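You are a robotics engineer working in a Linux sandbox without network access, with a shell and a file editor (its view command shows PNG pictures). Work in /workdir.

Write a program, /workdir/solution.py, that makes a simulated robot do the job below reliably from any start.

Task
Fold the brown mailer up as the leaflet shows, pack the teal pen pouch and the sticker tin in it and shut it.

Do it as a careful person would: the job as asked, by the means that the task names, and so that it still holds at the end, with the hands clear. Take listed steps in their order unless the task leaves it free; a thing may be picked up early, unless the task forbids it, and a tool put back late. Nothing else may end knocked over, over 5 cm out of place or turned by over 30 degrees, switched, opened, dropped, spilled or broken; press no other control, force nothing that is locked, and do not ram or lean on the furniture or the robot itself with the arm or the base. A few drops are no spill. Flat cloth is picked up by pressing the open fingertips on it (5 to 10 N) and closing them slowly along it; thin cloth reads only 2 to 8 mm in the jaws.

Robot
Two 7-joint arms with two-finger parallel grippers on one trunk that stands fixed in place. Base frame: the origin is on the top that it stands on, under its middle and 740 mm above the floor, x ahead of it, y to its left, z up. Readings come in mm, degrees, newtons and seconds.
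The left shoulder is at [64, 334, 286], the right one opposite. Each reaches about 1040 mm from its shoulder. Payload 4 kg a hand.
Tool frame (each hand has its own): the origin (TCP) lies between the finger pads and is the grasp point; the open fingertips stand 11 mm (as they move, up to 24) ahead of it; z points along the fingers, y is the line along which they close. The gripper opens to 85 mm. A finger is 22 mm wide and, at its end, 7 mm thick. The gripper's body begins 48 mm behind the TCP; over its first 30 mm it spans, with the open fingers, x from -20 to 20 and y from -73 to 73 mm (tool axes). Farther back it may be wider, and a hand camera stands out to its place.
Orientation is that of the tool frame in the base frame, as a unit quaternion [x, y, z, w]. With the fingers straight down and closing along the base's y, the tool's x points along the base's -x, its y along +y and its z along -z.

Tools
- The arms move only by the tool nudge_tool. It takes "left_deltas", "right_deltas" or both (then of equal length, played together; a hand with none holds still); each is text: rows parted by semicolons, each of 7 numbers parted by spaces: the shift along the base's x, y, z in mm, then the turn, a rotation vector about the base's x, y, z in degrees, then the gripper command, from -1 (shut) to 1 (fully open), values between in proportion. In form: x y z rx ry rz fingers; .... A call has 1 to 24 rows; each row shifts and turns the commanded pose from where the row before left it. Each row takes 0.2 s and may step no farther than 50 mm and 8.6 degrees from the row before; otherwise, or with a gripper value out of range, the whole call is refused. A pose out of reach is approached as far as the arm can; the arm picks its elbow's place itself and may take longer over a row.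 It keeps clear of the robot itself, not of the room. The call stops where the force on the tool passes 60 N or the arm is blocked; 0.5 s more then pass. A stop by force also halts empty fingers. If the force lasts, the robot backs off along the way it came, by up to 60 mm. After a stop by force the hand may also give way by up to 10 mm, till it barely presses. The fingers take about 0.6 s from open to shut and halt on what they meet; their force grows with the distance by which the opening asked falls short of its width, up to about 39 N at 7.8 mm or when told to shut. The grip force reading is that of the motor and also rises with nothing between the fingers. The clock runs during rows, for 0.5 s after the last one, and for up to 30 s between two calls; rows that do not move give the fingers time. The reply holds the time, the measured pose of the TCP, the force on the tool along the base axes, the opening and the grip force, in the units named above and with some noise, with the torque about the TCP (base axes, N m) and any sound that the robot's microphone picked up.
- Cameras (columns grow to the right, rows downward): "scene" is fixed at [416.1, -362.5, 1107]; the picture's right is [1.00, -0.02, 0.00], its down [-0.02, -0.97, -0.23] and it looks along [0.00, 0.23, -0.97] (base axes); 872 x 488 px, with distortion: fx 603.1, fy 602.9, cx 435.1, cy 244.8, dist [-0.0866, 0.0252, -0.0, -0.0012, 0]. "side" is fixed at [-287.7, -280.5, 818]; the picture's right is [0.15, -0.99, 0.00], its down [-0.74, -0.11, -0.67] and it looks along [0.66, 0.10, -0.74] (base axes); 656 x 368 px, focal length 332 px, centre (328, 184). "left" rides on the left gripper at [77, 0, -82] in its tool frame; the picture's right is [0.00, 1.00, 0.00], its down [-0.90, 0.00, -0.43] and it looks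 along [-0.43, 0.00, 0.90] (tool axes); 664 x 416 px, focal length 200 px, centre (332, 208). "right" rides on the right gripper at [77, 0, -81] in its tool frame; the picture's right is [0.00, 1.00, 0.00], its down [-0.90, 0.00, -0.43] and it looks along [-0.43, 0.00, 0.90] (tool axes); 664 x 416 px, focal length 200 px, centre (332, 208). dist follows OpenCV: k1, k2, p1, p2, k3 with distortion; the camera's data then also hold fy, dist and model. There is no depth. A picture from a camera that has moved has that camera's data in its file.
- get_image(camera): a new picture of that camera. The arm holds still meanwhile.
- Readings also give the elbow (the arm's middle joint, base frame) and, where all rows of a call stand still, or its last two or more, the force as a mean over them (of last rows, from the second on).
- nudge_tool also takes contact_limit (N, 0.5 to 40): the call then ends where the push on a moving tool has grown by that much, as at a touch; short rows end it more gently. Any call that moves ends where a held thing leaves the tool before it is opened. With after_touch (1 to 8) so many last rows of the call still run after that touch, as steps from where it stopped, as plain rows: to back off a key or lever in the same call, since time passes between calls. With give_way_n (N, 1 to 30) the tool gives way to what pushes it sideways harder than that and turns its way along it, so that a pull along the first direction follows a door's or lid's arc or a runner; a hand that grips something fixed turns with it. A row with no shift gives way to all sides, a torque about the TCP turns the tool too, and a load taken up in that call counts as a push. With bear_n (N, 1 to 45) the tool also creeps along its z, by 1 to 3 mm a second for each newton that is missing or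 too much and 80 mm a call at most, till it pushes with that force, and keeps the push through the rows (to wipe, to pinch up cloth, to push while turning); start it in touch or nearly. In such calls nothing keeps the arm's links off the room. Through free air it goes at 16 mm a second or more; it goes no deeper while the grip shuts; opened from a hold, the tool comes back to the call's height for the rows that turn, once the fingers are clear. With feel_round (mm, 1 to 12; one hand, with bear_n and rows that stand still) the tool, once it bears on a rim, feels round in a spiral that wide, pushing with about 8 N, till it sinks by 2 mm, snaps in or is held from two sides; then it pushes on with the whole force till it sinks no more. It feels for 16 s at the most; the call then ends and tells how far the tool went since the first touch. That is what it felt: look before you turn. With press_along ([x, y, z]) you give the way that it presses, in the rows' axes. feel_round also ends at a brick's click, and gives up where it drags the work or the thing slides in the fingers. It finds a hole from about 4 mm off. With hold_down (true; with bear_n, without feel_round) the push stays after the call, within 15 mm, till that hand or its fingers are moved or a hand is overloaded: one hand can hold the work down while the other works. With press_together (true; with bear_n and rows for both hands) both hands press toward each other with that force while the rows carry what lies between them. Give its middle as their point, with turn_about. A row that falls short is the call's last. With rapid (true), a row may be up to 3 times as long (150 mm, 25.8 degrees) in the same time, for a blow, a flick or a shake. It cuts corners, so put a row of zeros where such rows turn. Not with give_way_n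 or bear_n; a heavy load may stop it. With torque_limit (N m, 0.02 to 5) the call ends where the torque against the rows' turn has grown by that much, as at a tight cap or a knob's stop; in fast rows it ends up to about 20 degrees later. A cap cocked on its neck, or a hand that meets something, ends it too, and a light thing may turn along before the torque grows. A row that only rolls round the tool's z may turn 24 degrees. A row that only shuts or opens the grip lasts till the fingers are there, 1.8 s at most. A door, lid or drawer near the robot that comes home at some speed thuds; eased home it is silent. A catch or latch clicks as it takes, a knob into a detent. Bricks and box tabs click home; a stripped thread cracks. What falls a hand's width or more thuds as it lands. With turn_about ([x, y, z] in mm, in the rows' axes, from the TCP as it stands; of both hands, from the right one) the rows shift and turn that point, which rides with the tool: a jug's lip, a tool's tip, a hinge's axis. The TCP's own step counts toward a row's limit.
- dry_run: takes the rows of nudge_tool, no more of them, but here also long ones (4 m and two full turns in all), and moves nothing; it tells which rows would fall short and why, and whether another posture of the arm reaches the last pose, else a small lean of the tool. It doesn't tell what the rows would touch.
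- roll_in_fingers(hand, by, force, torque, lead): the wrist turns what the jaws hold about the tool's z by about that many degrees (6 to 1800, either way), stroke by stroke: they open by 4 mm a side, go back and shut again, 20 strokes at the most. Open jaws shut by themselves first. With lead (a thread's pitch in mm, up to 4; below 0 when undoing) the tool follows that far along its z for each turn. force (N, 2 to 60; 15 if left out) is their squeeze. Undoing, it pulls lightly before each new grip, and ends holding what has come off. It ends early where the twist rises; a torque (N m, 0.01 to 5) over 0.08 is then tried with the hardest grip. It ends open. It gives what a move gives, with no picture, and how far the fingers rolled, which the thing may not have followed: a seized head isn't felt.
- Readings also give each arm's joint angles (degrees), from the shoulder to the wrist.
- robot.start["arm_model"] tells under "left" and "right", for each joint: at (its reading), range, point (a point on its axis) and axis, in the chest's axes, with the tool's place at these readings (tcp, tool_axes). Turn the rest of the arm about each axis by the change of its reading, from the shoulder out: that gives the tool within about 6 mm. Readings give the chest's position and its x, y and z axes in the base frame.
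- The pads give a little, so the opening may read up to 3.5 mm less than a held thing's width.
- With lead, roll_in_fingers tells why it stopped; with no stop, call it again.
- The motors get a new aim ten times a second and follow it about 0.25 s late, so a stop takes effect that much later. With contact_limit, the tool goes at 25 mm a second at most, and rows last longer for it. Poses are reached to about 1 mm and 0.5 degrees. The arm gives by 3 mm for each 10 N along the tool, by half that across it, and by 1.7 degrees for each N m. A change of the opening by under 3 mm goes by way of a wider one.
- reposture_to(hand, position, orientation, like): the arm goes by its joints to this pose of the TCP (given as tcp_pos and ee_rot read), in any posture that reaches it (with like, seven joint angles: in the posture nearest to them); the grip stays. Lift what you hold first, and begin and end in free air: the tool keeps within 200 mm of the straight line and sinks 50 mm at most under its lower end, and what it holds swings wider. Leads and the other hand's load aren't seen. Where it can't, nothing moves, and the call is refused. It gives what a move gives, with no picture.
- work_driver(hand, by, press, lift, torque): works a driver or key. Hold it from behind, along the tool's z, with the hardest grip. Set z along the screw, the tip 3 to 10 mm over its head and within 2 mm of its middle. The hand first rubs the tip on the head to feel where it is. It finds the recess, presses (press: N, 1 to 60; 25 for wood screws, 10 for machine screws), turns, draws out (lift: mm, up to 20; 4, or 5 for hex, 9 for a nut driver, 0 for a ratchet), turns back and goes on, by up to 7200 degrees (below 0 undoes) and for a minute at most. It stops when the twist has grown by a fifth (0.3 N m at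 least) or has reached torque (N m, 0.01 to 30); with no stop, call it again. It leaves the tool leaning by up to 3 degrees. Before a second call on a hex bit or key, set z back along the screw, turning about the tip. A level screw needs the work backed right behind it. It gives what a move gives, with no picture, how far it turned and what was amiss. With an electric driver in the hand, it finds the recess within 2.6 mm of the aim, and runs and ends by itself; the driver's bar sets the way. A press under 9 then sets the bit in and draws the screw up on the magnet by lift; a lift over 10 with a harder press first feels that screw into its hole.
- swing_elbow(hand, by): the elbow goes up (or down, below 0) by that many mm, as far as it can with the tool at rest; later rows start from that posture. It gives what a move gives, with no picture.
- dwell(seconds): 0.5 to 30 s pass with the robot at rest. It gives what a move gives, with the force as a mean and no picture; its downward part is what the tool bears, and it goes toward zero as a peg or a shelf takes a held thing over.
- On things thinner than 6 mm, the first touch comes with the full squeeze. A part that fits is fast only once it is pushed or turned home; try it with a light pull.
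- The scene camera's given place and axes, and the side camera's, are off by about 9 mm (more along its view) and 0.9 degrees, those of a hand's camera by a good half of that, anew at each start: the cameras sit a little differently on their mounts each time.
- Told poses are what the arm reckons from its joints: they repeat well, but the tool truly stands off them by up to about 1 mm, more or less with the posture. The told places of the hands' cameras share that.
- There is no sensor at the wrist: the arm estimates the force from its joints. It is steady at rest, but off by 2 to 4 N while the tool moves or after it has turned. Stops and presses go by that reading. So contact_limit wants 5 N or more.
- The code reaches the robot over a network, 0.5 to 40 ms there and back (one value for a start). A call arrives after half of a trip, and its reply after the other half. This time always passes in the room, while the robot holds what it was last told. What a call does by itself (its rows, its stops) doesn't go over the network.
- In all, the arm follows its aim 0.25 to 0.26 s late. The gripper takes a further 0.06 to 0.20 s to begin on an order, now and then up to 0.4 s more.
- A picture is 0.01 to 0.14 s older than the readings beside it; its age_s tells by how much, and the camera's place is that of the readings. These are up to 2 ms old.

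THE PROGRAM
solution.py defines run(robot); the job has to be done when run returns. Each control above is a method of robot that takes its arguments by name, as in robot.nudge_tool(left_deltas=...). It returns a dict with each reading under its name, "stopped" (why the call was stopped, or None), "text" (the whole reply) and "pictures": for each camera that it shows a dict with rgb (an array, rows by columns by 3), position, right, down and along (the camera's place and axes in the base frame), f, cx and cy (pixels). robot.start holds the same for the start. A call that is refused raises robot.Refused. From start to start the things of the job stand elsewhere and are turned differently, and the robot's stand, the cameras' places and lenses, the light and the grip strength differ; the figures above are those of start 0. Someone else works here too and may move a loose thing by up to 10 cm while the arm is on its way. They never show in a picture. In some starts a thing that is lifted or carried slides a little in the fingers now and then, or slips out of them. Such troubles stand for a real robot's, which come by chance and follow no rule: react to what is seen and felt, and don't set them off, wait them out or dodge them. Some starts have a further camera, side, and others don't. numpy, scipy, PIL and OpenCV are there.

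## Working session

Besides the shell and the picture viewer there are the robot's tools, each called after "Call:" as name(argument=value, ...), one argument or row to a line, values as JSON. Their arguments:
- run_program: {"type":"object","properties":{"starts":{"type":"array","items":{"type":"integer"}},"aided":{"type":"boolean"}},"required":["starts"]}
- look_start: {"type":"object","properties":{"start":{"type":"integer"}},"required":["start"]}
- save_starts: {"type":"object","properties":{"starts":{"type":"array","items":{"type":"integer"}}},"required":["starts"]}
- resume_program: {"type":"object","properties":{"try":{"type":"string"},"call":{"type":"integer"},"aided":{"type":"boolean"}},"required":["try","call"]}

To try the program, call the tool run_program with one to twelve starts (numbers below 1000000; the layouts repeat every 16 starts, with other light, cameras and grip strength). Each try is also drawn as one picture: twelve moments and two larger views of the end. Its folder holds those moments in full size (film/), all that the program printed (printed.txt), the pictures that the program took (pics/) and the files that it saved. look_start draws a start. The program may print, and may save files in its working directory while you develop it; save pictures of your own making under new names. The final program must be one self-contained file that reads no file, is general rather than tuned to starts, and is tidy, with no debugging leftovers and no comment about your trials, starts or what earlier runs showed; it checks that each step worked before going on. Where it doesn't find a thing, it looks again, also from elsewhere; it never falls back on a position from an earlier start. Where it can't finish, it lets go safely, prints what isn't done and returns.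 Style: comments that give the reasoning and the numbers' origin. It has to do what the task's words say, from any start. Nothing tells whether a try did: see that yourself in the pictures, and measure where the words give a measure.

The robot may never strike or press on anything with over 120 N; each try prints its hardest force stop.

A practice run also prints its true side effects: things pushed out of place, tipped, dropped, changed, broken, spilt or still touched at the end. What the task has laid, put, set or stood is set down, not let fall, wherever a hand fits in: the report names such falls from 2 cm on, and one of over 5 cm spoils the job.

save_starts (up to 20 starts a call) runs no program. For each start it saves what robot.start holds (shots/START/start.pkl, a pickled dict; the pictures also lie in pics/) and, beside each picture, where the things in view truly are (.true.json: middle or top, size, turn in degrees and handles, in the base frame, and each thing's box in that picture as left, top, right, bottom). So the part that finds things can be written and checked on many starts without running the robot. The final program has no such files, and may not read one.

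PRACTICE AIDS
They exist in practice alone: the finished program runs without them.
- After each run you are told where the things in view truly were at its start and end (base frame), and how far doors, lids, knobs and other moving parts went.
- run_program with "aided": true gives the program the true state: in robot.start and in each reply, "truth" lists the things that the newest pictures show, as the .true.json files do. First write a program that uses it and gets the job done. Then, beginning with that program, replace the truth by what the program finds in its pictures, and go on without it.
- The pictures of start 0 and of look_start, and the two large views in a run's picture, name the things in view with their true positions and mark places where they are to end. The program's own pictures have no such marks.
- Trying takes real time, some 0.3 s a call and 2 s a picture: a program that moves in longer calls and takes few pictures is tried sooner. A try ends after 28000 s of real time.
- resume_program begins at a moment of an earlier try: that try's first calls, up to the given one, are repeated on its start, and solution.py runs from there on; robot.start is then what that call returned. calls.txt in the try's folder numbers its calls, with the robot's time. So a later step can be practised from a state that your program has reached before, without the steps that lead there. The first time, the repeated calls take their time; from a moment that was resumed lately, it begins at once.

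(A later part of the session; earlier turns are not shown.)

Call:
run_program(
  starts=[10,12,0,7,8],
  aided=true,
)

```text
start 10: the program ran to its end; ended at 402 s after 212 calls; force stops 0; side effects: none; picture: runs/032_start10/film.png
truly, at the start (base frame, mm): brown mailer middle [220.0, -52.0, 2.0], turned 100.0 degrees; teal pen pouch middle [231.0, -424.0, 11.0], turned -42.0 degrees; brown mailer inside top [216.0, -53.0, 3.0], turned 100.0 degrees; sticker tin middle [217.0, 341.0, 9.0], turned -146.0 degrees; brown mailer right front ear middle [285.0, 81.0, 2.0], turned to -0.0 degrees (shut 90.0, open 0.0); brown mailer front wall middle [307.0, -37.0, 2.0], turned to 0.0 degrees (shut 90.0, open 0.0); brown mailer left front ear middle [327.0, -155.0, 2.0], turned to -0.0 degrees (shut 90.0, open 0.0)
truly, at the end (base frame, mm): brown mailer middle [237.0, 19.0, 35.0], turned 73.0 degrees; teal pen pouch middle [231.0, -424.0, 11.0], turned -42.0 degrees; brown mailer inside top [233.0, 20.0, 34.0], turned 73.0 degrees; sticker tin middle [217.0, 341.0, 9.0], turned -146.0 degrees; brown mailer right front ear middle [273.0, 108.0, 79.0], turned to 88.3 degrees (shut 90.0, open 0.0); brown mailer right inner wall middle [297.0, 209.0, 36.0], turned to -0.0 degrees (shut 90.0, open 0.0); brown mailer right wall top middle [286.0, 176.0, 36.0], turned to -0.0 degrees (shut 90.0, open 0.0); brown mailer right outer wall middle [276.0, 143.0, 36.0], turned to 0.1 degrees (shut 90.0, open 0.0); brown mailer left front ear middle [216.0, -75.0, 79.0], turned to 87.5 degrees (shut 90.0, open 0.0); brown mailer front wall middle [263.0, 11.0, 94.0], turned to 89.0 degrees (shut 90.0, open 0.0); brown mailer left inner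 wall middle [174.0, -169.0, 42.0], turned to 10.8 degrees (shut 90.0, open 0.0); brown mailer left wall top middle [188.0, -139.0, 36.0], turned to 2.8 degrees (shut 90.0, open 0.0); brown mailer right back ear middle [194.0, 134.0, 27.0], turned to 85.7 degrees (shut 90.0, open 0.0); brown mailer left outer wall middle [198.0, -105.0, 36.0], turned to 0.1 degrees (shut 90.0, open 0.0)
truly, parts that move: brown mailer right front ear turns from 90 (shut) to 0 (open) degrees: -0 at the start, -27.9 to 150.5 on the way, 88.3 at the end; brown mailer front wall turns from 90 (shut) to 0 (open) degrees: 0 at the start, -0.3 to 146.8 on the way, 89 at the end; brown mailer left front ear turns from 90 (shut) to 0 (open) degrees: -0 at the start, -27.9 to 149.9 on the way, 87.5 at the end; brown mailer left inner wall turns from 90 (shut) to 0 (open) degrees: 0 at the start, 0 to 10.8 on the way, 10.8 at the end; brown mailer left wall top turns from 90 (shut) to 0 (open) degrees: 0 at the start, 0 to 2.8 on the way, 2.8 at the end; brown mailer left outer wall turns from 90 (shut) to 0 (open) degrees: -0 at the start, -0.1 to 0.1 on the way, 0.1 at the end; brown mailer left back ear turns from 90 (shut) to 0 (open) degrees: 0 at the start, 0 to 169.6 on the way, 85.7 at the end; brown mailer back wall turns from 90 (shut) to 0 (open) degrees: -0 at the start, -0 to 89.6 on the way, 37 at the end
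raise the back wall: the side's tabs did not click home
raise the back wall: the box does not slide to its place
FAIL raise the back wall 212 SystemError('third try')

start 12: the program ran to its end; ended at 431 s after 240 calls; force stops 0; side effects: none; picture: runs/032_start12/film.png
truly, at the start (base frame, mm): brown mailer middle [244.0, 123.0, 2.0], turned 116.0 degrees; teal pen pouch middle [200.0, -290.0, 11.0], turned -169.0 degrees; brown mailer inside top [240.0, 121.0, 3.0], turned 116.0 degrees; sticker tin middle [254.0, 371.0, 9.0], turned -120.0 degrees; brown mailer left front ear middle [374.0, 53.0, 2.0], turned to -0.0 degrees (shut 90.0, open 0.0); brown mailer left wall top middle [316.0, -25.0, 2.0], turned to 0.0 degrees (shut 90.0, open 0.0); brown mailer left outer wall middle [301.0, 6.0, 2.0], turned to -0.0 degrees (shut 90.0, open 0.0); brown mailer left inner wall middle [331.0, -56.0, 2.0], turned to 0.0 degrees (shut 90.0, open 0.0); brown mailer front wall middle [323.0, 161.0, 2.0], turned to 0.0 degrees (shut 90.0, open 0.0); brown mailer left back ear middle [218.0, -23.0, 2.0], turned to 0.0 degrees (shut 90.0, open 0.0); brown mailer back wall middle [165.0, 85.0, 2.0], turned to -0.0 degrees (shut 90.0, open 0.0); brown mailer left lid wing middle [135.0, -52.0, 2.0], turned to 0.0 degrees (shut 90.0, open 0.0); brown mailer right front ear middle [270.0, 269.0, 2.0], turned to -0.0 degrees (shut 90.0, open 0.0); brown mailer right outer wall middle [187.0, 240.0, 2.0], turned to -0.0 degrees (shut 90.0, open 0.0); brown mailer lid middle [87.0, 47.0, 2.0], turned to -0.0 degrees (shut 90.0, open 0.0); brown mailer right back ear middle [114.0, 193.0, 2.0], turned to 0.0 degrees (shut 90.0, open 0.0)
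truly, at the end (base frame, mm): brown mailer middle [232.0, 39.0, 36.0], turned 66.0 degrees; teal pen pouch middle [200.0, -290.0, 11.0], turned -169.0 degrees; brown mailer inside top [228.0, 40.0, 34.0], turned 66.0 degrees; sticker tin middle [325.0, 510.0, 9.0], turned -160.0 degrees; brown mailer right front ear middle [277.0, 123.0, 79.0], turned to 88.0 degrees (shut 90.0, open 0.0); brown mailer right inner wall middle [312.0, 221.0, 36.0], turned to 0.0 degrees (shut 90.0, open 0.0); brown mailer right wall top middle [298.0, 189.0, 36.0], turned to 0.0 degrees (shut 90.0, open 0.0); brown mailer right outer wall middle [284.0, 158.0, 36.0], turned to 0.2 degrees (shut 90.0, open 0.0); brown mailer front wall middle [257.0, 28.0, 95.0], turned to 89.0 degrees (shut 90.0, open 0.0); brown mailer left front ear middle [200.0, -52.0, 79.0], turned to 88.3 degrees (shut 90.0, open 0.0); brown mailer right back ear middle [202.0, 158.0, 27.0], turned to 85.8 degrees (shut 90.0, open 0.0); brown mailer left inner wall middle [145.0, -139.0, 45.0], turned to 20.7 degrees (shut 90.0, open 0.0); brown mailer left wall top middle [165.0, -112.0, 36.0], turned to 0.4 degrees (shut 90.0, open 0.0)
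truly, parts that move: brown mailer left front ear turns from 90 (shut) to 0 (open) degrees: -0 at the start, -27.9 to 150.4 on the way, 88.3 at the end; brown mailer left wall top turns from 90 (shut) to 0 (open) degrees: 0 at the start, -0.1 to 0.4 on the way, 0.4 at the end; brown mailer left outer wall turns from 90 (shut) to 0 (open) degrees: -0 at the start, -0 to 0.1 on the way, 0.1 at the end; brown mailer left inner wall turns from 90 (shut) to 0 (open) degrees: 0 at the start, 0 to 20.7 on the way, 20.7 at the end; brown mailer front wall turns from 90 (shut) to 0 (open) degrees: 0 at the start, 0 to 146.9 on the way, 89 at the end; brown mailer left back ear turns from 90 (shut) to 0 (open) degrees: 0 at the start, 0 to 170.3 on the way, 85.8 at the end; brown mailer back wall turns from 90 (shut) to 0 (open) degrees: -0 at the start, -0 to 89 on the way, 37 at the end; brown mailer left lid wing turns from 90 (shut) to 0 (open) degrees: 0 at the start, 0 to 0.3 on the way, 0.2 at the end
raise the back wall: the side's tabs did not click home
raise the back wall: the box does not slide to its place
FAIL raise the back wall 240 SystemError('third try')

start 0: the program ran to its end; ended at 366 s after 170 calls; force stops 0; side effects: none; picture: runs/032_start0/film.png
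truly, at the start (base frame, mm): brown mailer middle [431.0, -230.0, 2.0], turned -29.0 degrees; teal pen pouch middle [18.0, -120.0, 11.0], turned 90.0 degrees; brown mailer inside top [433.0, -227.0, 3.0], turned -29.0 degrees; sticker tin middle [822.0, -46.0, 9.0], turned 119.0 degrees; mailer leaflet middle [440.0, 177.0, 133.0], turned -12.0 degrees; brown mailer left lid wing middle [420.0, -24.0, 2.0], turned to 0.0 degrees (shut 90.0, open 0.0); brown mailer left back ear middle [369.0, -96.0, 2.0], turned to 0.0 degrees (shut 90.0, open 0.0); brown mailer lid middle [516.0, -78.0, 2.0], turned to -0.0 degrees (shut 90.0, open 0.0); brown mailer tuck flap middle [557.0, -6.0, 2.0], turned to -0.0 degrees (shut 90.0, open 0.0); brown mailer left wall top middle [287.0, -150.0, 2.0], turned to 0.0 degrees (shut 90.0, open 0.0); brown mailer left inner wall middle [257.0, -133.0, 2.0], turned to 0.0 degrees (shut 90.0, open 0.0); brown mailer left outer wall middle [317.0, -167.0, 2.0], turned to -0.0 degrees (shut 90.0, open 0.0); brown mailer back wall middle [474.0, -154.0, 2.0], turned to -0.0 degrees (shut 90.0, open 0.0); brown mailer right front ear middle [493.0, -365.0, 2.0], turned to -0.0 degrees (shut 90.0, open 0.0); brown mailer front wall middle [388.0, -307.0, 2.0], turned to 0.0 degrees (shut 90.0, open 0.0); brown mailer left front ear middle [284.0, -247.0, 2.0], turned to -0.0 degrees (shut 90.0, open 0.0)
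truly, at the end (base frame, mm): brown mailer middle [434.0, -168.0, 2.0], turned 98.0 degrees; teal pen pouch middle [18.0, -120.0, 11.0], turned 90.0 degrees; brown mailer inside top [430.0, -169.0, 3.0], turned 98.0 degrees; sticker tin middle [822.0, -46.0, 9.0], turned 119.0 degrees; brown mailer tuck flap middle [217.0, -197.0, 120.0], turned to -0.0 degrees (shut 90.0, open 0.0); mailer leaflet middle [440.0, 177.0, 133.0], turned -12.0 degrees; brown mailer left lid wing middle [298.0, -298.0, 71.0], turned to 0.2 degrees (shut 90.0, open 0.0); brown mailer left inner wall middle [454.0, -313.0, 63.0], turned to 24.0 degrees (shut 90.0, open 0.0); brown mailer lid middle [284.0, -188.0, 71.0], turned to -0.2 degrees (shut 90.0, open 0.0); brown mailer left back ear middle [381.0, -281.0, 38.0], turned to 65.9 degrees (shut 90.0, open 0.0); brown mailer left front ear middle [488.0, -257.0, 38.0], turned to 89.5 degrees (shut 90.0, open 0.0); brown mailer left wall top middle [455.0, -323.0, 31.0], turned to 60.8 degrees (shut 90.0, open 0.0); brown mailer back wall middle [353.0, -179.0, 20.0], turned to 36.3 degrees (shut 90.0, open 0.0); brown mailer right lid wing middle [269.0, -79.0, 71.0], turned to 0.3 degrees (shut 90.0, open 0.0); brown mailer left outer wall middle [451.0, -294.0, 15.0], turned to 24.2 degrees (shut 90.0, open 0.0); brown mailer front wall middle [500.0, -159.0, 31.0], turned to 71.8 degrees (shut 90.0, open 0.0)
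truly, parts that move: brown mailer left lid wing turns from 90 (shut) to 0 (open) degrees: 0 at the start, 0 to 0.2 on the way, 0.2 at the end; brown mailer left back ear turns from 90 (shut) to 0 (open) degrees: 0 at the start, 0 to 169.4 on the way, 65.9 at the end; brown mailer lid turns from 90 (shut) to 0 (open) degrees: -0 at the start, -0.2 to 0.1 on the way, -0.2 at the end; brown mailer tuck flap turns from 90 (shut) to 0 (open) degrees: -0 at the start, -0 to -0 on the way, -0 at the end; brown mailer left wall top turns from 90 (shut) to 0 (open) degrees: 0 at the start, 0 to 119.5 on the way, 60.8 at the end; brown mailer left inner wall turns from 90 (shut) to 0 (open) degrees: 0 at the start, -2.8 to 64.3 on the way, 24 at the end; brown mailer left outer wall turns from 90 (shut) to 0 (open) degrees: -0 at the start, -0.1 to 90.4 on the way, 24.2 at the end; brown mailer back wall turns from 90 (shut) to 0 (open) degrees: -0 at the start, -0 to 88.9 on the way, 36.3 at the end
raise the back wall: the side's tabs did not click home
raise the back wall: the fingers missed the card
FAIL raise the back wall 170 SystemError('third try')

start 7: the program ran to its end; ended at 370 s after 179 calls; force stops 0; side effects: none; picture: runs/032_start7/film.png
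truly, at the start (base frame, mm): brown mailer middle [186.0, 14.0, 2.0], turned 86.0 degrees; teal pen pouch middle [8.0, -208.0, 11.0], turned 74.0 degrees; brown mailer inside top [182.0, 14.0, 3.0], turned 86.0 degrees; sticker tin middle [226.0, 372.0, 9.0], turned -145.0 degrees; brown mailer front wall middle [274.0, 8.0, 2.0], turned to 0.0 degrees (shut 90.0, open 0.0); brown mailer left front ear middle [264.0, -112.0, 2.0], turned to -0.0 degrees (shut 90.0, open 0.0); brown mailer right front ear middle [282.0, 127.0, 2.0], turned to -0.0 degrees (shut 90.0, open 0.0); brown mailer left outer wall middle [177.0, -115.0, 2.0], turned to -0.0 degrees (shut 90.0, open 0.0); brown mailer left wall top middle [174.0, -150.0, 2.0], turned to 0.0 degrees (shut 90.0, open 0.0); brown mailer left inner wall middle [171.0, -184.0, 2.0], turned to 0.0 degrees (shut 90.0, open 0.0); brown mailer right outer wall middle [196.0, 144.0, 2.0], turned to -0.0 degrees (shut 90.0, open 0.0); brown mailer right wall top middle [199.0, 179.0, 2.0], turned to 0.0 degrees (shut 90.0, open 0.0); brown mailer right inner wall middle [201.0, 213.0, 2.0], turned to 0.0 degrees (shut 90.0, open 0.0); brown mailer back wall middle [98.0, 21.0, 2.0], turned to -0.0 degrees (shut 90.0, open 0.0); brown mailer left back ear middle [91.0, -99.0, 2.0], turned to 0.0 degrees (shut 90.0, open 0.0)
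truly, at the end (base frame, mm): brown mailer middle [213.0, 85.0, 2.0], turned 41.0 degrees; teal pen pouch middle [8.0, -208.0, 11.0], turned 74.0 degrees; brown mailer inside top [211.0, 88.0, 3.0], turned 41.0 degrees; sticker tin middle [226.0, 372.0, 9.0], turned -145.0 degrees; brown mailer right inner wall middle [300.0, 159.0, 76.0], turned to 34.0 degrees (shut 90.0, open 0.0); brown mailer right wall top middle [319.0, 175.0, 52.0], turned to 56.2 degrees (shut 90.0, open 0.0); brown mailer right lid wing middle [204.0, 266.0, 82.0], turned to 0.2 degrees (shut 90.0, open 0.0); brown mailer right back ear middle [247.0, 195.0, 40.0], turned to 85.8 degrees (shut 90.0, open 0.0); brown mailer right outer wall middle [304.0, 162.0, 25.0], turned to 48.9 degrees (shut 90.0, open 0.0); brown mailer right front ear middle [313.0, 115.0, 38.0], turned to 89.6 degrees (shut 90.0, open 0.0); brown mailer tuck flap middle [81.0, 240.0, 138.0], turned to 0.2 degrees (shut 90.0, open 0.0); brown mailer lid middle [120.0, 194.0, 82.0], turned to -0.1 degrees (shut 90.0, open 0.0)
truly, parts that move: brown mailer front wall turns from 90 (shut) to 0 (open) degrees: 0 at the start, 0 to 148.4 on the way, 71.5 at the end; brown mailer left front ear turns from 90 (shut) to 0 (open) degrees: -0 at the start, -34.2 to 150 on the way, 89.3 at the end; brown mailer right front ear turns from 90 (shut) to 0 (open) degrees: -0 at the start, -34.2 to 150 on the way, 89.6 at the end; brown mailer left outer wall turns from 90 (shut) to 0 (open) degrees: -0 at the start, -0.1 to 0.7 on the way, 0.3 at the end; brown mailer left wall top turns from 90 (shut) to 0 (open) degrees: 0 at the start, -0.8 to 0 on the way, -0.3 at the end; brown mailer left inner wall turns from 90 (shut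) to 0 (open) degrees: 0 at the start, -0.4 to 0 on the way, -0.3 at the end; brown mailer right outer wall turns from 90 (shut) to 0 (open) degrees: -0 at the start, -0 to 90.4 on the way, 48.9 at the end; brown mailer right wall top turns from 90 (shut) to 0 (open) degrees: 0 at the start, 0 to 99.7 on the way, 56.2 at the end
raise the back wall: the side's tabs did not click home
raise the back wall: the box does not look as it should
FAIL raise the back wall 179 Trouble('the box does not look as it should')

start 8: the program ran to its end; ended at 113 s after 31 calls; force stops 0; side effects: none; picture: runs/032_start8/film.png
truly, at the start (base frame, mm): brown mailer middle [202.0, 75.0, 2.0], turned 116.0 degrees; teal pen pouch middle [155.0, -310.0, 11.0], turned 9.0 degrees; brown mailer inside top [198.0, 73.0, 3.0], turned 116.0 degrees; sticker tin middle [214.0, 342.0, 9.0], turned -158.0 degrees; brown mailer left front ear middle [332.0, 5.0, 2.0], turned to -0.0 degrees (shut 90.0, open 0.0); brown mailer left wall top middle [274.0, -74.0, 2.0], turned to 0.0 degrees (shut 90.0, open 0.0); brown mailer left outer wall middle [259.0, -42.0, 2.0], turned to -0.0 degrees (shut 90.0, open 0.0); brown mailer left inner wall middle [289.0, -104.0, 2.0], turned to 0.0 degrees (shut 90.0, open 0.0); brown mailer front wall middle [281.0, 113.0, 2.0], turned to 0.0 degrees (shut 90.0, open 0.0); brown mailer left back ear middle [177.0, -71.0, 2.0], turned to 0.0 degrees (shut 90.0, open 0.0); brown mailer back wall middle [123.0, 36.0, 2.0], turned to -0.0 degrees (shut 90.0, open 0.0); brown mailer right front ear middle [227.0, 220.0, 2.0], turned to -0.0 degrees (shut 90.0, open 0.0); brown mailer left lid wing middle [93.0, -101.0,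 2.0], turned to 0.0 degrees (shut 90.0, open 0.0); brown mailer right outer wall middle [145.0, 191.0, 2.0], turned to -0.0 degrees (shut 90.0, open 0.0); brown mailer lid middle [45.0, -2.0, 2.0], turned to -0.0 degrees (shut 90.0, open 0.0); brown mailer right back ear middle [72.0, 144.0, 2.0], turned to 0.0 degrees (shut 90.0, open 0.0)
truly, at the end (base frame, mm): brown mailer middle [199.0, 74.0, 2.0], turned 116.0 degrees; teal pen pouch middle [155.0, -310.0, 11.0], turned 9.0 degrees; brown mailer inside top [196.0, 72.0, 3.0], turned 116.0 degrees; sticker tin middle [214.0, 342.0, 9.0], turned -158.0 degrees; brown mailer right front ear middle [225.0, 219.0, 10.0], turned to 0.0 degrees (shut 90.0, open 0.0); brown mailer front wall middle [277.0, 111.0, 10.0], turned to 16.1 degrees (shut 90.0, open 0.0); brown mailer left inner wall middle [285.0, -106.0, 2.0], turned to -0.0 degrees (shut 90.0, open 0.0)
truly, parts that move: brown mailer left front ear turns from 90 (shut) to 0 (open) degrees: -0 at the start, -0 to -0 on the way, -0 at the end; brown mailer left wall top turns from 90 (shut) to 0 (open) degrees: 0 at the start, 0 to 0 on the way, -0 at the end; brown mailer left outer wall turns from 90 (shut) to 0 (open) degrees: -0 at the start, -0 to 0.1 on the way, 0.1 at the end; brown mailer left inner wall turns from 90 (shut) to 0 (open) degrees: 0 at the start, 0 to 0 on the way, -0 at the end; brown mailer front wall turns from 90 (shut) to 0 (open) degrees: 0 at the start, 0 to 16.1 on the way, 16.1 at the end; brown mailer left back ear turns from 90 (shut) to 0 (open) degrees: 0 at the start, 0 to 0 on the way, 0 at the end; brown mailer back wall turns from 90 (shut) to 0 (open) degrees: -0 at the start, -0 to 0.1 on the way, 0.1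 at the end; brown mailer right front ear turns from 90 (shut) to 0 (open) degrees: -0 at the start, -0 to -0 on the way, 0 at the end
fold the front wall: right hand out of reach, approached as far as the arm can
FAIL fold the front wall 31 SystemError('third try')
```

```bash
cd /workdir && W=220 ./lg 032 10; grep roll_side runs/032_start10/log.txt | head -16 | cut -c1-200; echo; grep -E "roll_side" runs/032_start12/log.txt | head -6 | cut -c1-200
```

```text
===== fold the front wall
PLAN +1[348 -20  90] +1 -1 +1 +1 +1 -1 +1 +1 -1 +1[312   0  90] +1
LOOK 2 [222 -52 100] moved 1 err [ 1.6 -0.2 -0.2] 
LOOK 3 [346 -22  90] moved 2 err [ 0.8 -0.3 -0.3] 
LOOK 4 [345 -22  90] moved 1 err [-0.3 -0.6 -0.1] 
LOOK 5 [345 -21  90] moved 0 err [-0.1 -1.1 -0.3] front=88(88) fe+=-13(-13) fe-=-13(-15)
===== fold the left back ear
PLAN +1[345 -21  90] -1 +1 +1 +1 -1 +1 +1 -1 +1[312   0  90] +1
LOOK 6 [346 -22  90] moved 1 err [ 0.5 -1.1 -0.2] 
LOOK 7 [345 -21  90] moved 1 err [ 0.2 -1.  -0.3] be+=86(100)
===== fold the right back ear
PLAN -1[345 -21  90] +1 +1 +1 -1 +1 +1 -1 +1[312   0  90] +1
LOOK 8 [346 -21  90] moved 1 err [ 0.7 -0.4 -0.2] 
LOOK 9 [345 -21  90] moved 1 err [ 0.6 -0.4 -0.1] be-=86(96)
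===== fold the front ears
PLAN +1[345 -20  90] +1 +1 -1 +1 +1 -1 +1[312   0  90] +1
LOOK 10 [345 -20  90] moved 2 err [-0.1  0.5  0.2] 
LOOK 11 [345 -21  90] moved 1 err [-0.5 -0.4  0.2] fe+=90(91) fe-=90(90)
===== raise the back wall
PLAN +1[345 -20  90] +1 -1 +1 +1 -1 +1[312   0  90] +1
LOOK 12 [346 -21  90] moved 1 err [ 0.1 -0.4  0.2] 
LOOK 13 [346 -22  91] moved 2 err [-0.7 -1.4  0.2] back=89(90) be+=90(88)
TROUBLE the side's tabs did not click home
LOOK 14 [372  -2  87] moved 40 err [18.3 -0.8  0.1] tilt 41 39.0 front=81(80) be+=86(85) t-=3(15) i-=11(2)
===== raise the back wall
PLAN +1[348   0  90] +1 -1 +1 +1 +1 +1[312   0  90] +1
LOOK 15 [372  -3  87] moved 1 err [14.7 -1.6 -0.2] tilt 41 39.0 back=41(41) t-=3(16) i-=11(2)
LOOK 16 [336  -6  80] moved 33 err [16.1 -4.1 -0.6] tilt 43 40.0 front=86(84) t-=3(15) i-=11(2)
LOOK 17 [336  -7  80] moved 0 err [16.1 -4.4 -0.6] tilt 43 40.0 t-=3(15) i-=11(2)
LOOK 18 [320  -4  79] moved 50 err [14.2 -4.1 -0.6] tilt 40 38.0 front=89(87) back=40(40) fe+=88(97) t-=3(16) i-=11(2)
LOOK 19 [319  -4  79] moved 0 err [14.  -4.1 -0.5] tilt 40 38.0 t-=3(15) i-=11(2)
LOOK 20 [303   1  78] moved 70 err [12.2 -3.9 -0.2] tilt 37 36.0 t-=3(16) i-=11(2)
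LOOK 21 [302   1  78] moved 1 err [11.6 -4.1 -0.1] tilt 37 36.0 t-=3(16) i-=11(2)
LOOK 22 [286   5  76] moved 90 err [11.6 -3.9 -0.3] tilt 36 35.0 t-=3(15) i-=11(2)
LOOK 23 [285   4  76] moved 1 err [11.4 -4.2 -0.2] tilt 36 35.0 t-=3(16) i-=11(2)
LOOK 24 [267   9  74] moved 114 err [11.4 -3.9 -0.3] tilt 36 35.0 t-=3(15) i-=11(2)
LOOK 25 [266   9  74] moved 1 err [11.  -4.4 -0.1] tilt 36 35.0 t-=3(16) i-=11(2)
LOOK 26 [248  15  72] moved 136 err [11.1 -4.2 -0.3] tilt 36 35.0 t-=3(14) i-=11(2)
TROUBLE the box does not slide to its place
LOOK 27 [248  15  72] moved 1 err [13.6 -4.8 -0.1] tilt 36 35.0 t-=3(14) i-=11(2)
===== raise the back wall
Traceback (most recent call last):
SystemError: third try
113 243s roll_side>lift_flap l[96 29 25] F[-4 -1 9] w3 r*[-249 1 0] F[1 -0 1] w0
114 244s roll_side>lift_flap l[96 29 25] F[-4 -0 10] w3 r*[-239 1 0] F[-8 0 3] w0
115 249s raise_back_wall>roll_side l[98 30 24] F[-0 -1 9] w3 r*[-109 2 88] F[-0 0 -4] w0
116 254s raise_back_wall>roll_side l[98 30 24] F[-1 -0 9] w3 r*[-246 -3 103] F[1 1 -7] w50
117 255s raise_back_wall>roll_side l[98 30 24] F[-1 -1 9] w3 r*[-246 -2 44] F[1 0 -5] w50
118 260s raise_back_wall>roll_side l[98 30 24] F[-1 0 8] w3 r*[-81 -3 64] F[1 1 -5] w50
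119 262s raise_back_wall>roll_side l[98 30 24] F[-1 -0 9] w3 r*[-77 -4 31] F[2 -0 -6] w48
120 265s raise_back_wall>roll_side l[96 30 25] F[-3 -1 10] w3 r*[-95 -4 11] F[3 2 -6] w3
121 266s raise_back_wall>roll_side l[96 30 25] F[-3 -1 9] w3 r*[-95 -4 11] F[1 1 -6] w8
122 268s raise_back_wall>roll_side l[96 30 25] F[-3 -1 9] w3 r*[-95 -4 12] F[1 1 -6] w36
123 269s raise_back_wall>roll_side l[96 29 25] F[-2 -1 9] w3 r*[-95 -4 78] F[0 0 -6] w36
124 270s roll_side>press l[96 30 25] F[-3 -1 8] w3 r*[-93 -4 77] F[1 -0 -6] w0
125 271s roll_side>press l[96 30 25] F[-3 -1 9] w3 r*[-94 -4 56] F[2 -0 -5] w0
126 272s raise_back_wall>roll_side l[96 30 25] F[-3 -1 9] w3 r*[-93 -4 110] F[1 -1 -6] w0

141 274s roll_side>lift_flap l[95 31 24] F[-1 -0 9] w3 r*[-248 0 1] F[3 -3 8] w0
142 275s roll_side>lift_flap l[96 31 24] F[-2 0 8] w3 r*[-239 -0 1] F[-8 -1 9] w0
143 280s raise_back_wall>roll_side l[97 31 24] F[1 -1 9] w3 r*[-109 0 88] F[1 -3 1] w0
144 285s raise_back_wall>roll_side l[97 31 24] F[1 -1 8] w3 r*[-246 -4 103] F[3 -4 2] w50
145 286s raise_back_wall>roll_side l[97 31 24] F[1 -1 8] w3 r*[-247 -4 44] F[1 -3 1] w50
146 291s raise_back_wall>roll_side l[96 31 24] F[1 -1 8] w3 r*[-81 -4 65] F[2 -4 0] w50
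```

```bash
cd /workdir && for s in 0 7; do grep -E "roll_side" runs/032_start$s/log.txt | head -20 | cut -c1-200; echo; done; W=220 ./lg 032 8
```

```text
129 273s roll_side>lift_flap l[94 28 25] F[-2 -3 9] w3 r*[-247 -0 -4] F[-0 2 2] w0
130 274s roll_side>lift_flap l[96 29 26] F[1 -2 9] w3 r*[-239 -2 -3] F[-10 -0 3] w0
131 279s raise_back_wall>roll_side l[96 29 25] F[0 -2 9] w3 r*[-109 -1 95] F[-3 4 20] w0
132 284s raise_back_wall>roll_side l[95 29 25] F[0 -2 9] w3 r*[-246 -4 103] F[-2 0 6] w50
133 284s raise_back_wall>roll_side l[95 29 25] F[-0 -2 9] w3 r*[-246 -5 45] F[-2 1 4] w50
134 289s raise_back_wall>roll_side l[95 30 25] F[-1 -2 8] w3 r*[-80 -6 66] F[-5 -2 6] w52
135 292s raise_back_wall>roll_side l[95 29 25] F[-1 -2 8] w3 r*[-76 -5 35] F[-4 3 11] w52
136 295s raise_back_wall>roll_side l[91 26 26] F[-11 -6 5] w3 r*[-86 -6 21] F[14 4 21] w48
137 297s raise_back_wall>roll_side l[92 27 26] F[-7 -4 6] w3 r*[-85 -4 21] F[-1 1 2] w48
138 297s raise_back_wall>roll_side l[90 26 26] F[-11 -6 6] w3 r*[-87 -5 20] F[14 6 19] w49
139 299s raise_back_wall>roll_side l[92 29 25] F[-5 -2 -1] w3 r*[-95 -9 79] F[-1 -1 5] w36 | stopped: stopped in row 2 (right hand): the held thing left the tool; the commanded pose is now the measure
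140 299s raise_back_wall>roll_side l*[92 29 25] F[-7 -1 5] w3 r*[-95 -4 78] F[-3 0 6] w36
141 300s roll_side>press l[92 29 25] F[-7 -1 5] w3 r*[-93 -5 77] F[-3 -1 5] w0
142 302s roll_side>press l[92 29 25] F[-7 -1 5] w3 r*[-93 -5 67] F[-2 4 30] w0
143 303s raise_back_wall>roll_side l[93 29 25] F[-6 -1 5] w3 r*[-93 -5 110] F[-1 -1 3] w0

139 274s roll_side>lift_flap l*[248 0 -6] F[-1 -0 -4] w0 r[-96 30 26] F[-0 -3 15] w3
140 276s roll_side>lift_flap l*[239 -1 -5] F[5 -1 -4] w0 r[-96 30 26] F[-1 -4 15] w3
141 281s raise_back_wall>roll_side l*[110 -0 95] F[1 4 17] w0 r[-97 31 26] F[-3 -2 14] w3
142 285s raise_back_wall>roll_side l*[247 -4 102] F[-2 2 -3] w50 r[-97 31 26] F[-3 -3 15] w3
143 286s raise_back_wall>roll_side l*[246 -4 44] F[-2 1 -4] w50 r[-97 31 26] F[-3 -3 13] w3
144 291s raise_back_wall>roll_side l*[82 -3 65] F[2 2 -1] w52 r[-97 31 26] F[-3 -3 13] w3
145 294s raise_back_wall>roll_side l*[76 -3 33] F[-1 2 4] w52 r[-97 31 26] F[-3 -2 13] w3
146 297s raise_back_wall>roll_side l*[87 -4 19] F[-16 5 12] w48 r[-91 28 25] F[2 -5 12] w3
147 298s raise_back_wall>roll_side l*[86 -4 19] F[-2 2 -2] w48 r[-92 28 25] F[3 -4 14] w3
148 299s raise_back_wall>roll_side l*[89 -5 18] F[-15 7 14] w48 r[-90 27 25] F[5 -7 13] w3
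149 300s raise_back_wall>roll_side l*[97 -6 77] F[-1 2 -2] w36 r[-93 29 25] F[-2 -3 -0] w3 | stopped: stopped in row 2 (left hand): the held thing left the tool; the commanded pose is now the measured
150 301s raise_back_wall>roll_side l*[94 -5 78] F[-1 1 -2] w36 r*[-93 29 25] F[2 -3 14] w3
151 302s roll_side>press l*[93 -4 78] F[-1 1 -2] w0 r[-93 29 25] F[2 -4 15] w3
152 303s roll_side>press l*[93 -5 68] F[-1 7 26] w0 r[-93 29 25] F[-0 -4 12] w3
153 304s raise_back_wall>roll_side l*[93 -4 110] F[-1 1 -4] w0 r[-93 29 25] F[0 -4 12] w3

===== fold the front wall
PLAN +1[201  75 115] +1[288 -60  90] -1[288  60  90] +1 -1[252  40  50] +1[288  20  90] -1 +1 +1 +1 +1 +1
LOOK 2 [201  76 116] moved 1 err [-0.8  1.2 -0. ] 
LOOK 3 [197  74 116] moved 5 err [-2.1  0.4  0. ] front=16(16)
===== fold the front wall
PLAN -1[264 -40  70] +1 -1[288  60  90] +1 -1[252  40  50] +1[288  20  90] -1 +1 +1 +1 +1 +1
TRANSFER pen pouch 1 [  0.  -45.1  29.7] [ 0.   0.5 -0.9] [ 158.5 -305.5  189. ] [ 290. -470.  180.] 0
24 103s make_way>travel l[25 -143 100] F[-1 3 2] w0 r*[-22 251 221] F[-4 0 1] w0 | right hand out of reach, approached as f: row 20 (row 20: the arm would meet the robot's body; short by 4.0 mm and 1.0 degrees)
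TROUBLE right hand out of reach, approached as far as the arm can
LOOK 4 [199  75 116] moved 2 err [-0.3  1.5 -0.2] 
===== fold the front wall
Traceback (most recent call last):
SystemError: third try
```

```bash
cd /workdir && W=200 ./lg 032 7 | tail -32; W=200 ./lg 032 0 | tail -22; ls runs/032_start7 runs/032_start7/film | tr '\n' ' '
```

```text
===== fold the left back ear
PLAN +1[262 -38  70] -1[288  60  90] +1 -1[252  40  50] +1[288  20  90] -1 +1 +1 +1 +1 +1
LOOK 6 [262 -40  70] moved 2 err [ 0.6 -0.2 -0.2] 
LOOK 7 [261 -39  70] moved 1 err [ 0.2 -0.1 -0.2] be+=86(83)
===== fold the right back ear
PLAN -1[288  60  90] +1 -1[252  40  50] +1[288  20  90] -1 +1 +1 +1 +1 +1
LOOK 8 [262 -40  70] moved 1 err [ 0.8 -0.6  0. ] 
LOOK 9 [290  60  90] moved 2 err [0.9 0.2 0. ] 
LOOK 10 [290  61  90] moved 1 err [ 1.4  0.4 -0.3] 
LOOK 11 [290  60  89] moved 1 err [ 1.3 -0.1 -0.3] be-=86(88)
===== fold the front ears
PLAN +1[289  60  89] -1[252  40  50] +1[288  20  90] -1 +1 +1 +1 +1 +1
LOOK 12 [288  63  90] moved 5 err [-0.6  2.4  0.7] 
LOOK 13 [289  62  90] moved 1 err [ 1.  -0.7  0. ] fe+=90(91) fe-=90(91)
===== raise the back wall
PLAN -1[252  40  50] +1[288  20  90] -1 +1 +1 +1 +1 +1
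LOOK 14 [289  63  90] moved 1 err [ 1.5  0.3 -0.1] 
LOOK 15 [252  40  50] moved 1 err [ 0.4  0.3 -0.1] 
LOOK 16 [252  39  50] moved 1 err [-0.4 -0.6 -0.1] 
LOOK 17 [252  39  50] moved 0 err [ 0.1  0.8 -0.2] back=90(90) be-=90(89)
149 300s raise_back_wall>roll_side l*[97 -6 77] F[-1 2 -2] w36 r[-93 29 25] F[-2 -3 -0] w3 | stopped: stopped in row 2 (left hand): the held thing left the tool; the commanded pose is now the measured
TROUBLE the side's tabs did not click home
LOOK 18 [256  42  52] moved 10 err [ 4.4 -2.9  0.4] tilt 19 20.0 o+=50(15) t+=57(38) i+=34(2)
===== raise the back wall
PLAN -1[252  40  50] +1[288  20  90] -1 +1 +1 +1 +1 +1
LOOK 19 [256  43  52] moved 1 err [ 3.4 -1.2  0.1] tilt 20 21.0 back=42(42) o+=50(23) t+=57(27) i+=34(2) be-=86(87)
LOOK 20 [252  40  50] moved 0 err [ 38.6 -45.    9.4] front=72(83) o+=49(23) t+=56(27) i+=34(2)
TROUBLE the box does not look as it should
LOOK 21 [252  40  50] moved 0 err [ 38.8 -45.    9.3] o+=49(23) t+=56(27) i+=34(2)
Traceback (most recent call last):
During handling of the above exception, another exception occurred:
Traceback (most recent call last):
LOOK 9 [ 415 -239   80] moved 1 err [-0.7 -0.2 -0. ] be+=85(102) be-=86(89)
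===== fold the front ears
PLAN +1[ 415 -239   80] +1[ 408 -240  100] +1 -1 +1 +1 -1[ 324 -160  100] -1 -1
LOOK 10 [ 416 -238   80] moved 1 err [-0.1  0.7  0.2] be+=85(102)
LOOK 11 [ 416 -240   81] moved 2 err [-1.9  0.2  0.1] fe+=89(89) fe-=90(88)
===== raise the back wall
PLAN +1[ 408 -240  100] +1 -1 +1 +1 -1[ 324 -160  100] -1 -1
LOOK 12 [ 417 -239   80] moved 1 err [-0.9  0.8  0.1] 
LOOK 13 [ 409 -240  100] moved 1 err [-0.8  0.8 -0. ] 
LOOK 14 [ 409 -241  100] moved 1 err [-1.2 -0.1  0.1] 
LOOK 15 [ 408 -241  100] moved 1 err [-2.3  0.2  0.3] back=89(89) be+=90(86)
139 299s raise_back_wall>roll_side l[92 29 25] F[-5 -2 -1] w3 r*[-95 -9 79] F[-1 -1 5] w36 | stopped: stopped in row 2 (right hand): the held thing left the tool; the commanded pose is now the measure
TROUBLE the side's tabs did not click home
LOOK 16 [ 441 -187  101] moved 65 err [12.1  2.8  0.1] tilt 41 39.0 front=80(79) back=41(41) fe+=85(85) be+=85(85) o-=49(16) t-=56(38) i-=35(2)
===== raise the back wall
PLAN +1[ 441 -186  101] +1[ 348 -240   90] -1 +1 +1 -1 -1[ 324 -160  100] -1
LOOK 17 [ 441 -186  101] moved 1 err [15.   4.2  0.1] tilt 41 39.0 o-=49(16) t-=56(39) i-=35(2)
TROUBLE the fingers missed the card
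LOOK 18 [ 433 -168   98] moved 27 err [-1.2  0.2 -0.1] front=72(72) back=36(0) be-=66(91) o-=24(18) t-=61(24) i-=24(2)
===== raise the back wall
Traceback (most recent call last):
SystemError: third try
runs/032_start7: calls.txt film film.png log.txt look01.pkl look02.pkl look03.pkl look04.pkl look05.pkl look06.pkl look07.pkl look08.pkl look09.pkl look10.pkl look11.pkl look12.pkl look13.pkl look14.pkl look15.pkl look16.pkl look17.pkl look18.pkl look19.pkl look20.pkl look21.pkl pics printed.txt solution.py state006.pkl state036.pkl state051.pkl state079.pkl state096.pkl state160.pkl  runs/032_start7/film: 00_0s.png 01_41s.png 02_59s.png 03_70s.png 04_113s.png 05_135s.png 06_160s.png 07_217s.png 08_245s.png 09_273s.png 10_347s.png 11_370s.png 
```

View /workdir/runs/032_start7/film.png

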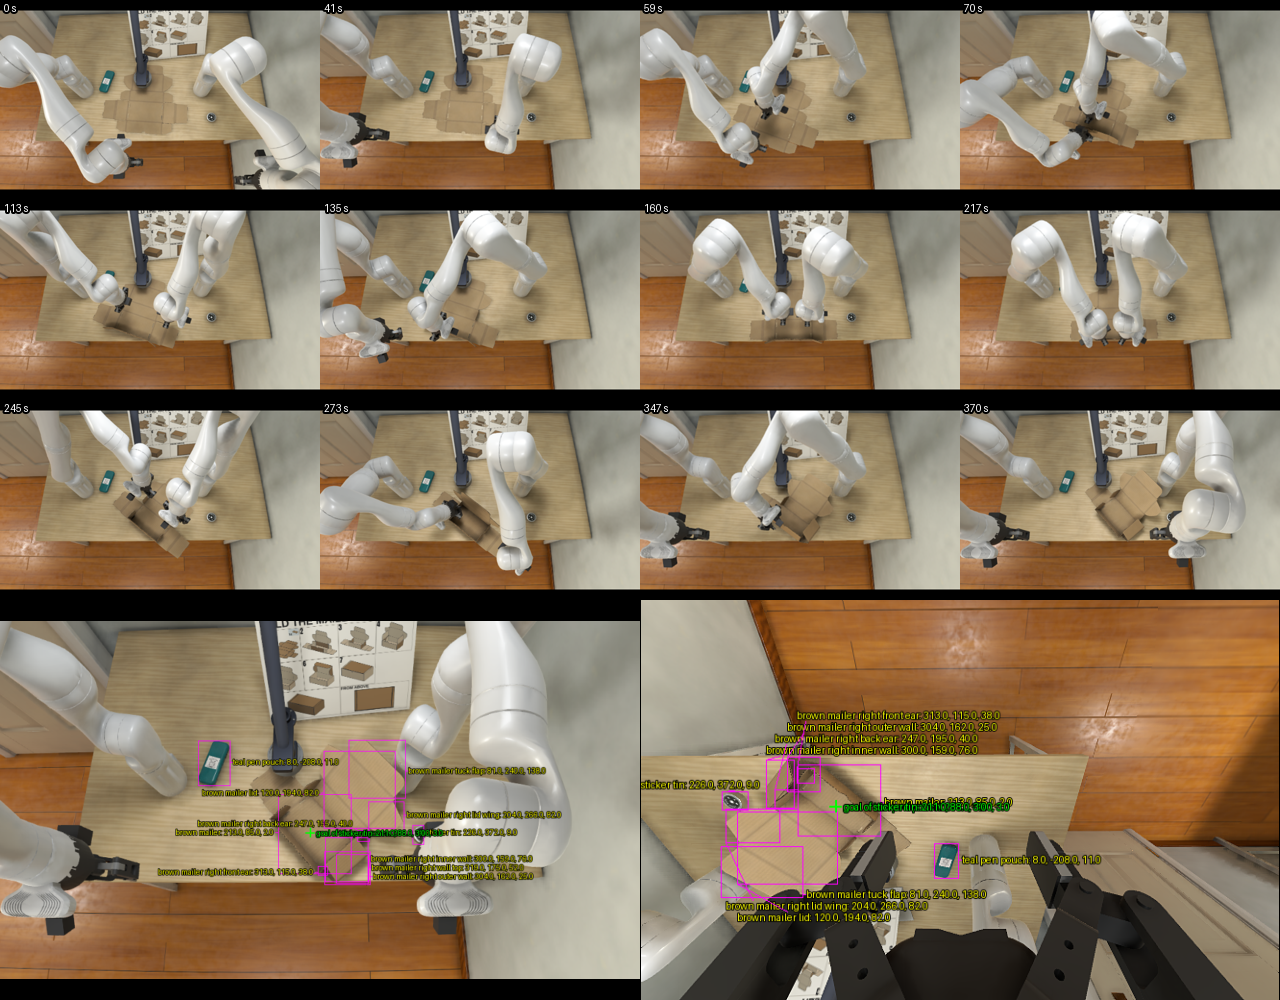

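```bash
cd /workdir && grep -E "roll_side" runs/031_start4/log.txt | cut -c1-170 | tail -30;  grep -E "roll_side" runs/031_start0/log.txt | cut -c1-170 | head -14; sed -n 138,147p runs/032_start7/calls.txt | cut -c1-200
```

```text
138 277s roll_side>press l[95 32 26] F[5 -3 15] w3 r*[-93 -7 56] F[0 -1 0] w0
139 278s raise_back_wall>roll_side l[95 32 26] F[5 -3 15] w3 r*[-93 -6 108] F[2 -1 -2] w0
174 314s roll_side>lift_flap l*[248 1 1] F[4 -1 7] w0 r[-95 46 26] F[-2 -3 26] w3
175 316s roll_side>lift_flap l*[240 0 1] F[11 -2 8] w0 r[-95 46 25] F[-2 -3 26] w3
176 320s raise_back_wall>roll_side l*[109 1 93] F[5 -3 1] w0 r[-95 46 25] F[-2 -3 26] w3
177 325s raise_back_wall>roll_side l*[246 -4 103] F[3 -3 0] w50 r[-95 46 25] F[-2 -3 26] w3
178 326s raise_back_wall>roll_side l*[247 -3 44] F[4 -3 1] w50 r[-95 46 25] F[-2 -2 26] w3
179 331s raise_back_wall>roll_side l*[81 -4 65] F[2 -2 2] w50 r[-95 46 25] F[-2 -3 25] w3
180 333s raise_back_wall>roll_side l*[77 -5 32] F[4 -3 1] w48 r[-95 46 25] F[-2 -3 25] w3
181 336s raise_back_wall>roll_side l*[94 -5 16] F[2 -3 12] w9 r[-94 46 25] F[-2 -3 25] w3
182 337s raise_back_wall>roll_side l*[94 -5 15] F[2 -3 -0] w9 r[-94 46 25] F[-1 -3 25] w3
183 338s raise_back_wall>roll_side l*[95 -5 11] F[4 -3 1] w36 r[-94 46 25] F[-1 -3 25] w3
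184 340s raise_back_wall>roll_side l*[96 -5 78] F[5 -3 0] w36 r[-94 46 25] F[-1 -4 24] w3
185 340s roll_side>press l*[93 -4 77] F[6 -3 0] w0 r[-94 46 25] F[-1 -3 24] w3
186 342s roll_side>press l*[91 -5 67] F[4 2 24] w0 r[-94 46 25] F[-1 -3 24] w3 | heard: click, click
187 343s raise_back_wall>roll_side l*[94 -5 109] F[4 -3 1] w0 r[-94 46 25] F[-1 -3 24] w3
218 375s roll_side>lift_flap l[94 -4 29] F[6 -2 11] w10 r*[-248 1 0] F[0 -2 2] w0
219 376s roll_side>lift_flap l[94 -4 29] F[5 -2 11] w10 r*[-237 0 1] F[-1 -2 3] w0
220 381s fold_other_side>roll_side l[94 -4 29] F[4 -3 11] w10 r*[-109 1 94] F[-2 -1 -0] w0
221 385s fold_other_side>roll_side l[94 -4 29] F[4 -2 11] w10 r*[-247 -3 103] F[2 -3 -1] w51
222 386s fold_other_side>roll_side l[94 -4 29] F[4 -3 11] w10 r*[-247 -2 45] F[2 -2 1] w50
223 391s fold_other_side>roll_side l[94 -4 29] F[4 -3 6] w10 r*[-80 -3 66] F[-1 -3 -1] w51
224 394s fold_other_side>roll_side l[94 -4 28] F[4 -3 8] w10 r*[-76 -4 32] F[2 -1 1] w48
225 396s fold_other_side>roll_side l[94 -5 28] F[4 -2 8] w10 r*[-95 -4 15] F[1 -0 9] w9
226 398s fold_other_side>roll_side l[94 -5 28] F[4 -2 9] w10 r*[-95 -4 15] F[1 -0 -1] w9
227 399s fold_other_side>roll_side l[94 -5 28] F[4 -2 10] w10 r*[-95 -4 12] F[1 -1 -1] w36
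228 400s fold_other_side>roll_side l[94 -5 28] F[4 -3 10] w10 r*[-95 -4 78] F[1 -1 -2] w36
229 401s roll_side>press l[94 -5 28] F[4 -3 10] w10 r*[-94 -4 78] F[-0 -1 -3] w0
230 402s roll_side>press l[94 -5 28] F[4 -3 11] w10 r*[-92 -4 67] F[0 4 22] w0 | heard: click, click
231 403s fold_other_side>roll_side l[94 -5 28] F[4 -3 8] w10 r*[-93 -4 110] F[1 -1 -1] w0
144 308s roll_side>lift_flap l[95 32 25] F[-1 -2 7] w3 r*[-248 0 -0] F[-1 2 4] w0
145 310s roll_side>lift_flap l[95 32 25] F[-1 -2 7] w3 r*[-240 0 0] F[-5 1 3] w0
146 315s raise_back_wall>roll_side l[95 32 25] F[-1 -2 7] w3 r*[-109 0 94] F[-2 2 4] w0
147 319s raise_back_wall>roll_side l[95 32 25] F[-1 -2 7] w3 r*[-247 -4 104] F[-1 -1 6] w50
148 320s raise_back_wall>roll_side l[95 32 25] F[-1 -2 7] w3 r*[-247 -4 46] F[-1 2 3] w50
149 325s raise_back_wall>roll_side l[95 32 25] F[-1 -2 6] w3 r*[-80 -4 66] F[-3 -1 6] w50
150 327s raise_back_wall>roll_side l[95 32 25] F[-2 -2 6] w3 r*[-77 -5 33] F[-1 0 7] w48
151 330s raise_back_wall>roll_side l[94 32 25] F[-3 -2 6] w3 r*[-96 -5 16] F[-1 -1 14] w9
152 332s raise_back_wall>roll_side l[94 32 25] F[-3 -2 6] w3 r*[-96 -5 16] F[-0 0 3] w10
153 333s raise_back_wall>roll_side l[94 32 25] F[-3 -2 6] w3 r*[-96 -4 12] F[-1 1 4] w36
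154 334s raise_back_wall>roll_side l[94 32 25] F[-3 -2 6] w3 r*[-96 -4 78] F[1 -2 4] w36
155 335s roll_side>press l[94 32 25] F[-3 -2 6] w3 r*[-94 -5 78] F[0 1 4] w0
156 336s roll_side>press l[94 32 25] F[-3 -2 6] w3 r*[-93 -5 67] F[-1 6 24] w0 | heard: click, click
157 338s raise_back_wall>roll_side l[94 32 25] F[-2 -2 7] w3 r*[-93 -5 110] F[-1 -1 4] w0
138 272.9 s get_image
139 274.4 s nudge_tool
140 275.9 s nudge_tool
141 280.8 s nudge_tool
142 285.4 s nudge_tool
143 286.3 s nudge_tool
144 291.2 s nudge_tool
145 294.2 s nudge_tool
146 296.8 s nudge_tool
147 297.9 s nudge_tool
```

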